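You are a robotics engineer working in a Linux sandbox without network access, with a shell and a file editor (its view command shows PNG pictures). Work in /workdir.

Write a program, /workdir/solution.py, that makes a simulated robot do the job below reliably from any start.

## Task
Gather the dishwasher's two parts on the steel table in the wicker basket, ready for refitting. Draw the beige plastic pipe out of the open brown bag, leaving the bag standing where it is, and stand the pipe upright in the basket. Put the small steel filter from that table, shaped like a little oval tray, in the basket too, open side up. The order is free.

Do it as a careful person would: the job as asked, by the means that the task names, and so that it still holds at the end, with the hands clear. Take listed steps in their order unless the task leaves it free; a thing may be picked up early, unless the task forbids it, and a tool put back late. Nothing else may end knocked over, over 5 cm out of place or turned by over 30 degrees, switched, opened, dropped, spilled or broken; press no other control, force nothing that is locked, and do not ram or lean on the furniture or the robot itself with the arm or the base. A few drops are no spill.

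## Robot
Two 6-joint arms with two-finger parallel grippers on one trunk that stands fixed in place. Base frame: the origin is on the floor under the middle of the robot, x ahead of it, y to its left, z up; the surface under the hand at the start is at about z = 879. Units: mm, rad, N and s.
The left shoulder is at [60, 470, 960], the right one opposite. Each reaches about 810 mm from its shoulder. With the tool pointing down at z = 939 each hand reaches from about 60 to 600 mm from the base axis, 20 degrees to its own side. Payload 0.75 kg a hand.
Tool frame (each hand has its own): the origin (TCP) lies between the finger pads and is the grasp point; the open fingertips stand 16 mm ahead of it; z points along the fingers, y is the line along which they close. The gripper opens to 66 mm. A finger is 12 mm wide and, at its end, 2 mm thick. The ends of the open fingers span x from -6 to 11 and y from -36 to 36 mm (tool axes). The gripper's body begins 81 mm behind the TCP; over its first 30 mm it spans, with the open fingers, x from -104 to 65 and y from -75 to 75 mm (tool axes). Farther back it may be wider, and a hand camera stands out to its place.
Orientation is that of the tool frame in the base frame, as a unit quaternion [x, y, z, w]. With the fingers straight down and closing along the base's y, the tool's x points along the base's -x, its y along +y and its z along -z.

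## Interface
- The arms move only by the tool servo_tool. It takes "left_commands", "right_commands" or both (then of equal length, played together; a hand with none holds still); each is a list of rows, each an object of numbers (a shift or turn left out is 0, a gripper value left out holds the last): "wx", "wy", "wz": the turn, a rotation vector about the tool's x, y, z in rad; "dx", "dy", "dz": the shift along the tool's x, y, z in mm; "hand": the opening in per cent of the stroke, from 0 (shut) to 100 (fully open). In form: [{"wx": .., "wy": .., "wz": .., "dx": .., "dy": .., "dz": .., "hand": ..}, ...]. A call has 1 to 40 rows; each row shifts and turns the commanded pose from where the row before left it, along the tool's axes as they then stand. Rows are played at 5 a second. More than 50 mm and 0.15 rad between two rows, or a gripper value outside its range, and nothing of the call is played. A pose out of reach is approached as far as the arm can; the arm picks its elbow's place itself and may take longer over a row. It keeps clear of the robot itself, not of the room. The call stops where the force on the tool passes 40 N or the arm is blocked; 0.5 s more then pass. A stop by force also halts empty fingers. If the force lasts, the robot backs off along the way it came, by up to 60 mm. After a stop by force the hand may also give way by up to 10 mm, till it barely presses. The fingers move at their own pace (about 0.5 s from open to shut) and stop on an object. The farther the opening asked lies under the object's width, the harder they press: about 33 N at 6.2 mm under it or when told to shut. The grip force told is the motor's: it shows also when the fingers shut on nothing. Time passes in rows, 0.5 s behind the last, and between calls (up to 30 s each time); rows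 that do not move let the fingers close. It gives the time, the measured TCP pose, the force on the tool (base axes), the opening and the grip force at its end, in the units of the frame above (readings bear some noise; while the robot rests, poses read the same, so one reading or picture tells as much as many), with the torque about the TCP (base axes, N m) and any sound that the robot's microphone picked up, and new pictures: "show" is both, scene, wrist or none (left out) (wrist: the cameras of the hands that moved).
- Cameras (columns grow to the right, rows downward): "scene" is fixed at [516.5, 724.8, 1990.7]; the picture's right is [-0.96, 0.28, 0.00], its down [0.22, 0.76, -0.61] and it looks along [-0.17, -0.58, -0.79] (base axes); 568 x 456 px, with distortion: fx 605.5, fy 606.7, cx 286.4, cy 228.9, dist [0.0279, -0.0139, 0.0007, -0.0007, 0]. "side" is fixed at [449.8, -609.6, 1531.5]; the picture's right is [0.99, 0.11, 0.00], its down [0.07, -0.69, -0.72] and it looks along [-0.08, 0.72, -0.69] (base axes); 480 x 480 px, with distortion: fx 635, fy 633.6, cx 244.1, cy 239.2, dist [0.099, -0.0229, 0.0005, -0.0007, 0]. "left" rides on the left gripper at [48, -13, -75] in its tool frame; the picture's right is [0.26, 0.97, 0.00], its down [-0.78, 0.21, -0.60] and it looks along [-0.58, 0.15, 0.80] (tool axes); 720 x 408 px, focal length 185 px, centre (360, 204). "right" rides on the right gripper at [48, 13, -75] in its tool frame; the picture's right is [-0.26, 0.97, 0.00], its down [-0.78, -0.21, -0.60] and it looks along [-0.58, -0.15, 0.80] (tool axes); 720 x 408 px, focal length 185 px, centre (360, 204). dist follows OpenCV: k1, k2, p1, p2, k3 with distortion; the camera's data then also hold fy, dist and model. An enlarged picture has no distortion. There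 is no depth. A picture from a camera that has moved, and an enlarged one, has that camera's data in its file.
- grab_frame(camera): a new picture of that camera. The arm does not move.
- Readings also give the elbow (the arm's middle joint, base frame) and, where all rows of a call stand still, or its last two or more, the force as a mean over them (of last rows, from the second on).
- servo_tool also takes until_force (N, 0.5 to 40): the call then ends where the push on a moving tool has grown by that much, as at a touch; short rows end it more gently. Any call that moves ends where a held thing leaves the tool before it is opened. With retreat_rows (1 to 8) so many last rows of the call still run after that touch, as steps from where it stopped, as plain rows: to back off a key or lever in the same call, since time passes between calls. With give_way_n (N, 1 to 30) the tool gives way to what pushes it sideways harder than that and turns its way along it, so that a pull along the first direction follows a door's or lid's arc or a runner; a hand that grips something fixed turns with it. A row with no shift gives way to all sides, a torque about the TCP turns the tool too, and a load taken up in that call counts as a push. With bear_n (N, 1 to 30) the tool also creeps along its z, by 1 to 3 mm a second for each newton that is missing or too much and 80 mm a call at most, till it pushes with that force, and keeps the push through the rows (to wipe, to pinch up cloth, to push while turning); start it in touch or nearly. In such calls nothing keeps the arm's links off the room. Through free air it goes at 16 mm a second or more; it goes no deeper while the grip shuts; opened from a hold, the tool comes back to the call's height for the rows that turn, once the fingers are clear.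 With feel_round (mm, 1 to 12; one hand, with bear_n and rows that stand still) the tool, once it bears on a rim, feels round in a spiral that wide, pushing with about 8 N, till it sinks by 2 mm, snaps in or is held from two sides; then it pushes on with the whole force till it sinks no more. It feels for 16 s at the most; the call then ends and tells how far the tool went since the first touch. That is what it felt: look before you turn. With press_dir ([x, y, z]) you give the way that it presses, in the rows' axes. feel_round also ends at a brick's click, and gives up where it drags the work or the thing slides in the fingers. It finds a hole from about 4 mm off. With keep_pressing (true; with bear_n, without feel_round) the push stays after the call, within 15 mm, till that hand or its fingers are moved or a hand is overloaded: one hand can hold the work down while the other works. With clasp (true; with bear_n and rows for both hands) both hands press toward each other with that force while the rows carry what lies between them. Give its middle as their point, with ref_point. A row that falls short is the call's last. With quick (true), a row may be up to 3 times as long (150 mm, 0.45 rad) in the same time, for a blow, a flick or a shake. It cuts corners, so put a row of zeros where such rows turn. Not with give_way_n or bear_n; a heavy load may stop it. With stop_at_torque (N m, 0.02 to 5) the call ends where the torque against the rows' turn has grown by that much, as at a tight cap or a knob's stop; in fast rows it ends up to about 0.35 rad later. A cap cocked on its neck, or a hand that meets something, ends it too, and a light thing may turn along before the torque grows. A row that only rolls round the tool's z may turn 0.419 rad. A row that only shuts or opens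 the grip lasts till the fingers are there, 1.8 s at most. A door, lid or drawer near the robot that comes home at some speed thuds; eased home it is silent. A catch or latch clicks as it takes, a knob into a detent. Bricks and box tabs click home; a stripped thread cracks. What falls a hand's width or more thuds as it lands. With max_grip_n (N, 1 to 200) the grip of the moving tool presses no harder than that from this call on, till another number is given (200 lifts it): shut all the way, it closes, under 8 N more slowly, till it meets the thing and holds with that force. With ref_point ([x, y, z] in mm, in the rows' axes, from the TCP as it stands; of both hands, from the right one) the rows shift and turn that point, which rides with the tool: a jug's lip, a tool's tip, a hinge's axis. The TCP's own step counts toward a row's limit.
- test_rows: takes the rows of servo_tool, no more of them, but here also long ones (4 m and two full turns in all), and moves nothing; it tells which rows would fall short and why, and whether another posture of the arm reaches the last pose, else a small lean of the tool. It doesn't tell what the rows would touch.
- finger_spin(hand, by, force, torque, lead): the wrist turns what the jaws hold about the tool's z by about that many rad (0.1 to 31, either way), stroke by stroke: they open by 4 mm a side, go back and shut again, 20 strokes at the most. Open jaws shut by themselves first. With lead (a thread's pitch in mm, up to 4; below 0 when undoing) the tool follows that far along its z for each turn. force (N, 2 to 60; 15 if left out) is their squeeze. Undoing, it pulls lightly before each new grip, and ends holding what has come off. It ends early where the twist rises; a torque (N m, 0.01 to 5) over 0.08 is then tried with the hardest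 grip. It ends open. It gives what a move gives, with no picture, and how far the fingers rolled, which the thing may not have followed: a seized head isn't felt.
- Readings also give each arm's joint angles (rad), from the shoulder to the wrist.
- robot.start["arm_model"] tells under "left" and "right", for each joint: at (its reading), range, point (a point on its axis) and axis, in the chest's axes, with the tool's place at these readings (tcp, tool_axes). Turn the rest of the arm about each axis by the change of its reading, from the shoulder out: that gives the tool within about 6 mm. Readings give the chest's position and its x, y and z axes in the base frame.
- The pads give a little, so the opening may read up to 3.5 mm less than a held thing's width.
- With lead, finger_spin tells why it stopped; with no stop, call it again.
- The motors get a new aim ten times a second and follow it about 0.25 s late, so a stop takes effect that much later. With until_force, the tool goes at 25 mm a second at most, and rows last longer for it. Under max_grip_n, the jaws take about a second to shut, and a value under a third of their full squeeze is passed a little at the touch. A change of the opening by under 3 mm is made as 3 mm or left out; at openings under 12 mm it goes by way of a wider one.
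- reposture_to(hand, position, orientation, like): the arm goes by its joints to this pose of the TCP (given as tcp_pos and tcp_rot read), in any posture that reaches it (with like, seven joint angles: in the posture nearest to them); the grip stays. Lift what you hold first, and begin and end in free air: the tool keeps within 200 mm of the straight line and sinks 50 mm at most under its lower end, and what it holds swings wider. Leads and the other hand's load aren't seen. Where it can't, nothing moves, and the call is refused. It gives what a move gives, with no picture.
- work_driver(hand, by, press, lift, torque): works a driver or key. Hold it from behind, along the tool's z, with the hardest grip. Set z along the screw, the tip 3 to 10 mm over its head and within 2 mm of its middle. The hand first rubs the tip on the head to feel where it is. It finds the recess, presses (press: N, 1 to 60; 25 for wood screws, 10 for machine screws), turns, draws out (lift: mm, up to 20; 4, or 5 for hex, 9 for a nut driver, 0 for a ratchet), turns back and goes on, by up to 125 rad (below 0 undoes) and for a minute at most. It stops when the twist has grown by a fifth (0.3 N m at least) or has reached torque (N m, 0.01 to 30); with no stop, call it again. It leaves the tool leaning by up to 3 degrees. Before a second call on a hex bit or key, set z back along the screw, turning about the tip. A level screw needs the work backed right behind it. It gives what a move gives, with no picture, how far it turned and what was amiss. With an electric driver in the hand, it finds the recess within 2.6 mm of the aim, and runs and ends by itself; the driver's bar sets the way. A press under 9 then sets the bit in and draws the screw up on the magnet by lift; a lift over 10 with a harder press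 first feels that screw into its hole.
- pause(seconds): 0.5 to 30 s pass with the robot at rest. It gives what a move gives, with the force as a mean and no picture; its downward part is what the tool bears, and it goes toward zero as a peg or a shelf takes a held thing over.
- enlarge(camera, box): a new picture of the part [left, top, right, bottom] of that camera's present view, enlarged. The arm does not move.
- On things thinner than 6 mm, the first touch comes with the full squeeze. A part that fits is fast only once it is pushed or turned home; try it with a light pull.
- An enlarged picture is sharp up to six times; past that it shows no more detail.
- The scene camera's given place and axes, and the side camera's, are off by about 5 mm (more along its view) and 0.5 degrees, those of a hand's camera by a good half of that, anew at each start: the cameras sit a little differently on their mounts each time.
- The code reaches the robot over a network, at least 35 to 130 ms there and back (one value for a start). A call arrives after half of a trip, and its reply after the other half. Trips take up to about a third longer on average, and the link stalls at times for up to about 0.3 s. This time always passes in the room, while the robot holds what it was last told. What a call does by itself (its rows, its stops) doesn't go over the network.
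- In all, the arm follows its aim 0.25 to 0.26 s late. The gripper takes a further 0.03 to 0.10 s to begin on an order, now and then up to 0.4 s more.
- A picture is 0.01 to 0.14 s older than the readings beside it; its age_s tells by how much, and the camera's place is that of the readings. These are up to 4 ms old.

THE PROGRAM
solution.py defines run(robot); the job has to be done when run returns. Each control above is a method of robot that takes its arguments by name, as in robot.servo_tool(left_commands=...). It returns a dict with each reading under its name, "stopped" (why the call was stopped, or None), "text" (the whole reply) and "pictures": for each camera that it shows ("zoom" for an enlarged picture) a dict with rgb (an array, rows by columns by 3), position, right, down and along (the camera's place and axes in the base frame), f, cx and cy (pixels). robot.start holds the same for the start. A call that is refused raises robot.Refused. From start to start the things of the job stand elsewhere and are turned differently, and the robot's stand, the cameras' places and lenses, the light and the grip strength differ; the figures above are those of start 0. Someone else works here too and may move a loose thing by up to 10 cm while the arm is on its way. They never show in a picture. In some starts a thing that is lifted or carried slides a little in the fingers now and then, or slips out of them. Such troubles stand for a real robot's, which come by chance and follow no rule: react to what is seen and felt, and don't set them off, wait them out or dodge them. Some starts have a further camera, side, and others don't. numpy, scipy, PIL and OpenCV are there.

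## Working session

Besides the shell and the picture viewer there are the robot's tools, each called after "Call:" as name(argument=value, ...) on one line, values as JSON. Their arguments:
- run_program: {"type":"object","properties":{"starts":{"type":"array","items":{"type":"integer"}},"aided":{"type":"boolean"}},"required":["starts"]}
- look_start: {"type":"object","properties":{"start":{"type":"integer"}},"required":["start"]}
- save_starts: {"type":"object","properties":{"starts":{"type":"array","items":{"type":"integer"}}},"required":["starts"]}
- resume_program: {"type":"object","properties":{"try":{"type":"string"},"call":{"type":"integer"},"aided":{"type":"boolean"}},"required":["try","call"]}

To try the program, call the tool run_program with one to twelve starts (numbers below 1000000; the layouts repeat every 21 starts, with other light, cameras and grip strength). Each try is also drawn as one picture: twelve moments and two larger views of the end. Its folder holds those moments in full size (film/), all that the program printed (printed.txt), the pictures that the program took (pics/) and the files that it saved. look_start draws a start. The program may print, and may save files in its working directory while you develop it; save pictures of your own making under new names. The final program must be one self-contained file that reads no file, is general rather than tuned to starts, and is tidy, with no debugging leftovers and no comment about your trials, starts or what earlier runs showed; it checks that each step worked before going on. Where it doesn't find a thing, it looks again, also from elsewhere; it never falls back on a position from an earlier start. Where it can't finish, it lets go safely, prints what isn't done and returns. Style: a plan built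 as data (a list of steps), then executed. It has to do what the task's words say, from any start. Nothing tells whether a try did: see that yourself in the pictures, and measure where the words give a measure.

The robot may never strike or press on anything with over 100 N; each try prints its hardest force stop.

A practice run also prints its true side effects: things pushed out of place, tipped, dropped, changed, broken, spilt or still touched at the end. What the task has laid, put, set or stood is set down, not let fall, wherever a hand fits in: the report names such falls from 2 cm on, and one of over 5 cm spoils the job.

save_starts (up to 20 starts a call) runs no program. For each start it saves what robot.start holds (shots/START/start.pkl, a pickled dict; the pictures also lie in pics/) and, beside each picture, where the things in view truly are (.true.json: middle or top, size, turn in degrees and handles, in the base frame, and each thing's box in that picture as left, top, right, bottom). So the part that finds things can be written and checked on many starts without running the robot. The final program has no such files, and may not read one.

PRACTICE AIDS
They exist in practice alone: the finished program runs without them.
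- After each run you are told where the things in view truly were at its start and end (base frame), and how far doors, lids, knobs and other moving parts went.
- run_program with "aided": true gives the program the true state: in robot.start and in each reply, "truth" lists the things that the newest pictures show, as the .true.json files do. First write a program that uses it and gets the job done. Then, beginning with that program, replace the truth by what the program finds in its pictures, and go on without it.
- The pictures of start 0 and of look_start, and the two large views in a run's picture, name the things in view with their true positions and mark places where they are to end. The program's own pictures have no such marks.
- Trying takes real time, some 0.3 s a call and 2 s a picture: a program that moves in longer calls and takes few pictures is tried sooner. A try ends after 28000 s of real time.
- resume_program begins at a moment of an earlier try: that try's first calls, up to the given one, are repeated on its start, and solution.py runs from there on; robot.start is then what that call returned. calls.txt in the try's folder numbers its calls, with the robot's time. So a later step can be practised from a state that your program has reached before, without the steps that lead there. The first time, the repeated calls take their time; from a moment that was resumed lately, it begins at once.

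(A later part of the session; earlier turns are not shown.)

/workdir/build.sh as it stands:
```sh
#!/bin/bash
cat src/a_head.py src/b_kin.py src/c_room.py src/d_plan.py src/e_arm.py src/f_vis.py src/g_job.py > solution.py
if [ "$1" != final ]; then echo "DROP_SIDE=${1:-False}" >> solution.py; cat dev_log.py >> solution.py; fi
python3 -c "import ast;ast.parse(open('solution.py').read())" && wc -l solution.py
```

```bash
cd /workdir && ./build.sh final && md5sum solution.py old/final_v3.py runs/040_start945020/solution.py && awk 'length>120' solution.py | wc -l && grep -n -i "truth\|pickle\|open(\|\.save\|debug\|trial\|layout\|earlier\|todo" solution.py; echo "--- comments:"; grep -n "#" solution.py | grep -v -- "-----"; echo "--- end:"; tail -14 solution.py
```

```text
1378 solution.py
7017e3c9912e56d68c3f176583cdb3ea  solution.py
7017e3c9912e56d68c3f176583cdb3ea  old/final_v3.py
7017e3c9912e56d68c3f176583cdb3ea  runs/040_start945020/solution.py
0
--- comments:
280:# A grip is the tool's pose in the frame of the thing that it holds.
560:        self.swing(self.joints)  # Ends the push, which would make the hand sag once it opens.
690:# A look lists weighted cues for a batch of poses. A perfect match of all of them adds up to about 1.
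897:CAP_OUTLOOKS = (105.0, 55.0), (65.0, 75.0), (78.0, 35.0)  # How far back from the grip, and how far above it.
898:CAMERA_DOUBT = 64.0  # How far two cameras may disagree on a place.
--- end:
    attempt("withdraw", Job.withdraw, job)


def run(robot):
    job = Job(robot)
    attempt("clear the view", Job.clear_view, job)
    for goal in PLAN:
        pursue(goal, job)
    for goal in PLAN:
        done = attempt("last look", goal.look, job) and goal.reached(job)
        print(("Done: " if done else "NOT DONE: ") + goal.name)
    if job.filter_is_in() and not job.tray_set_down:
        print("NOT DONE: the filter is set down gently (it slipped and fell into the basket)")
    attempt("withdraw", Job.withdraw, job)
```

View /workdir/view/ends_033.png

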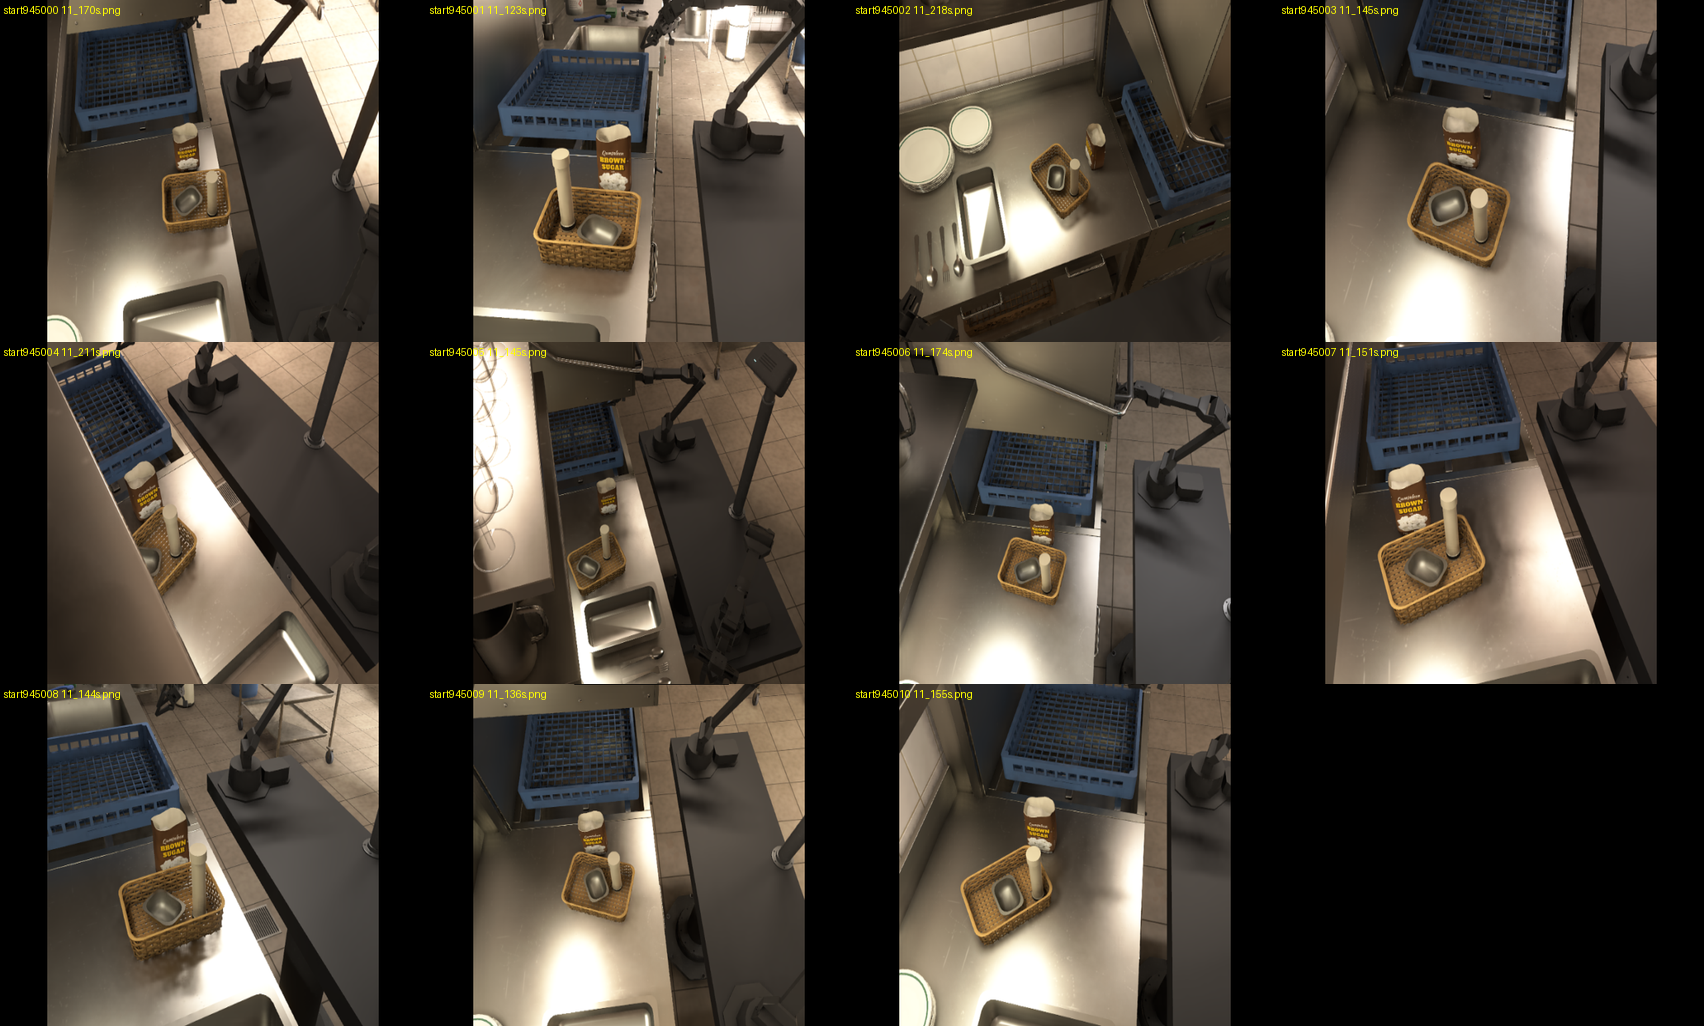

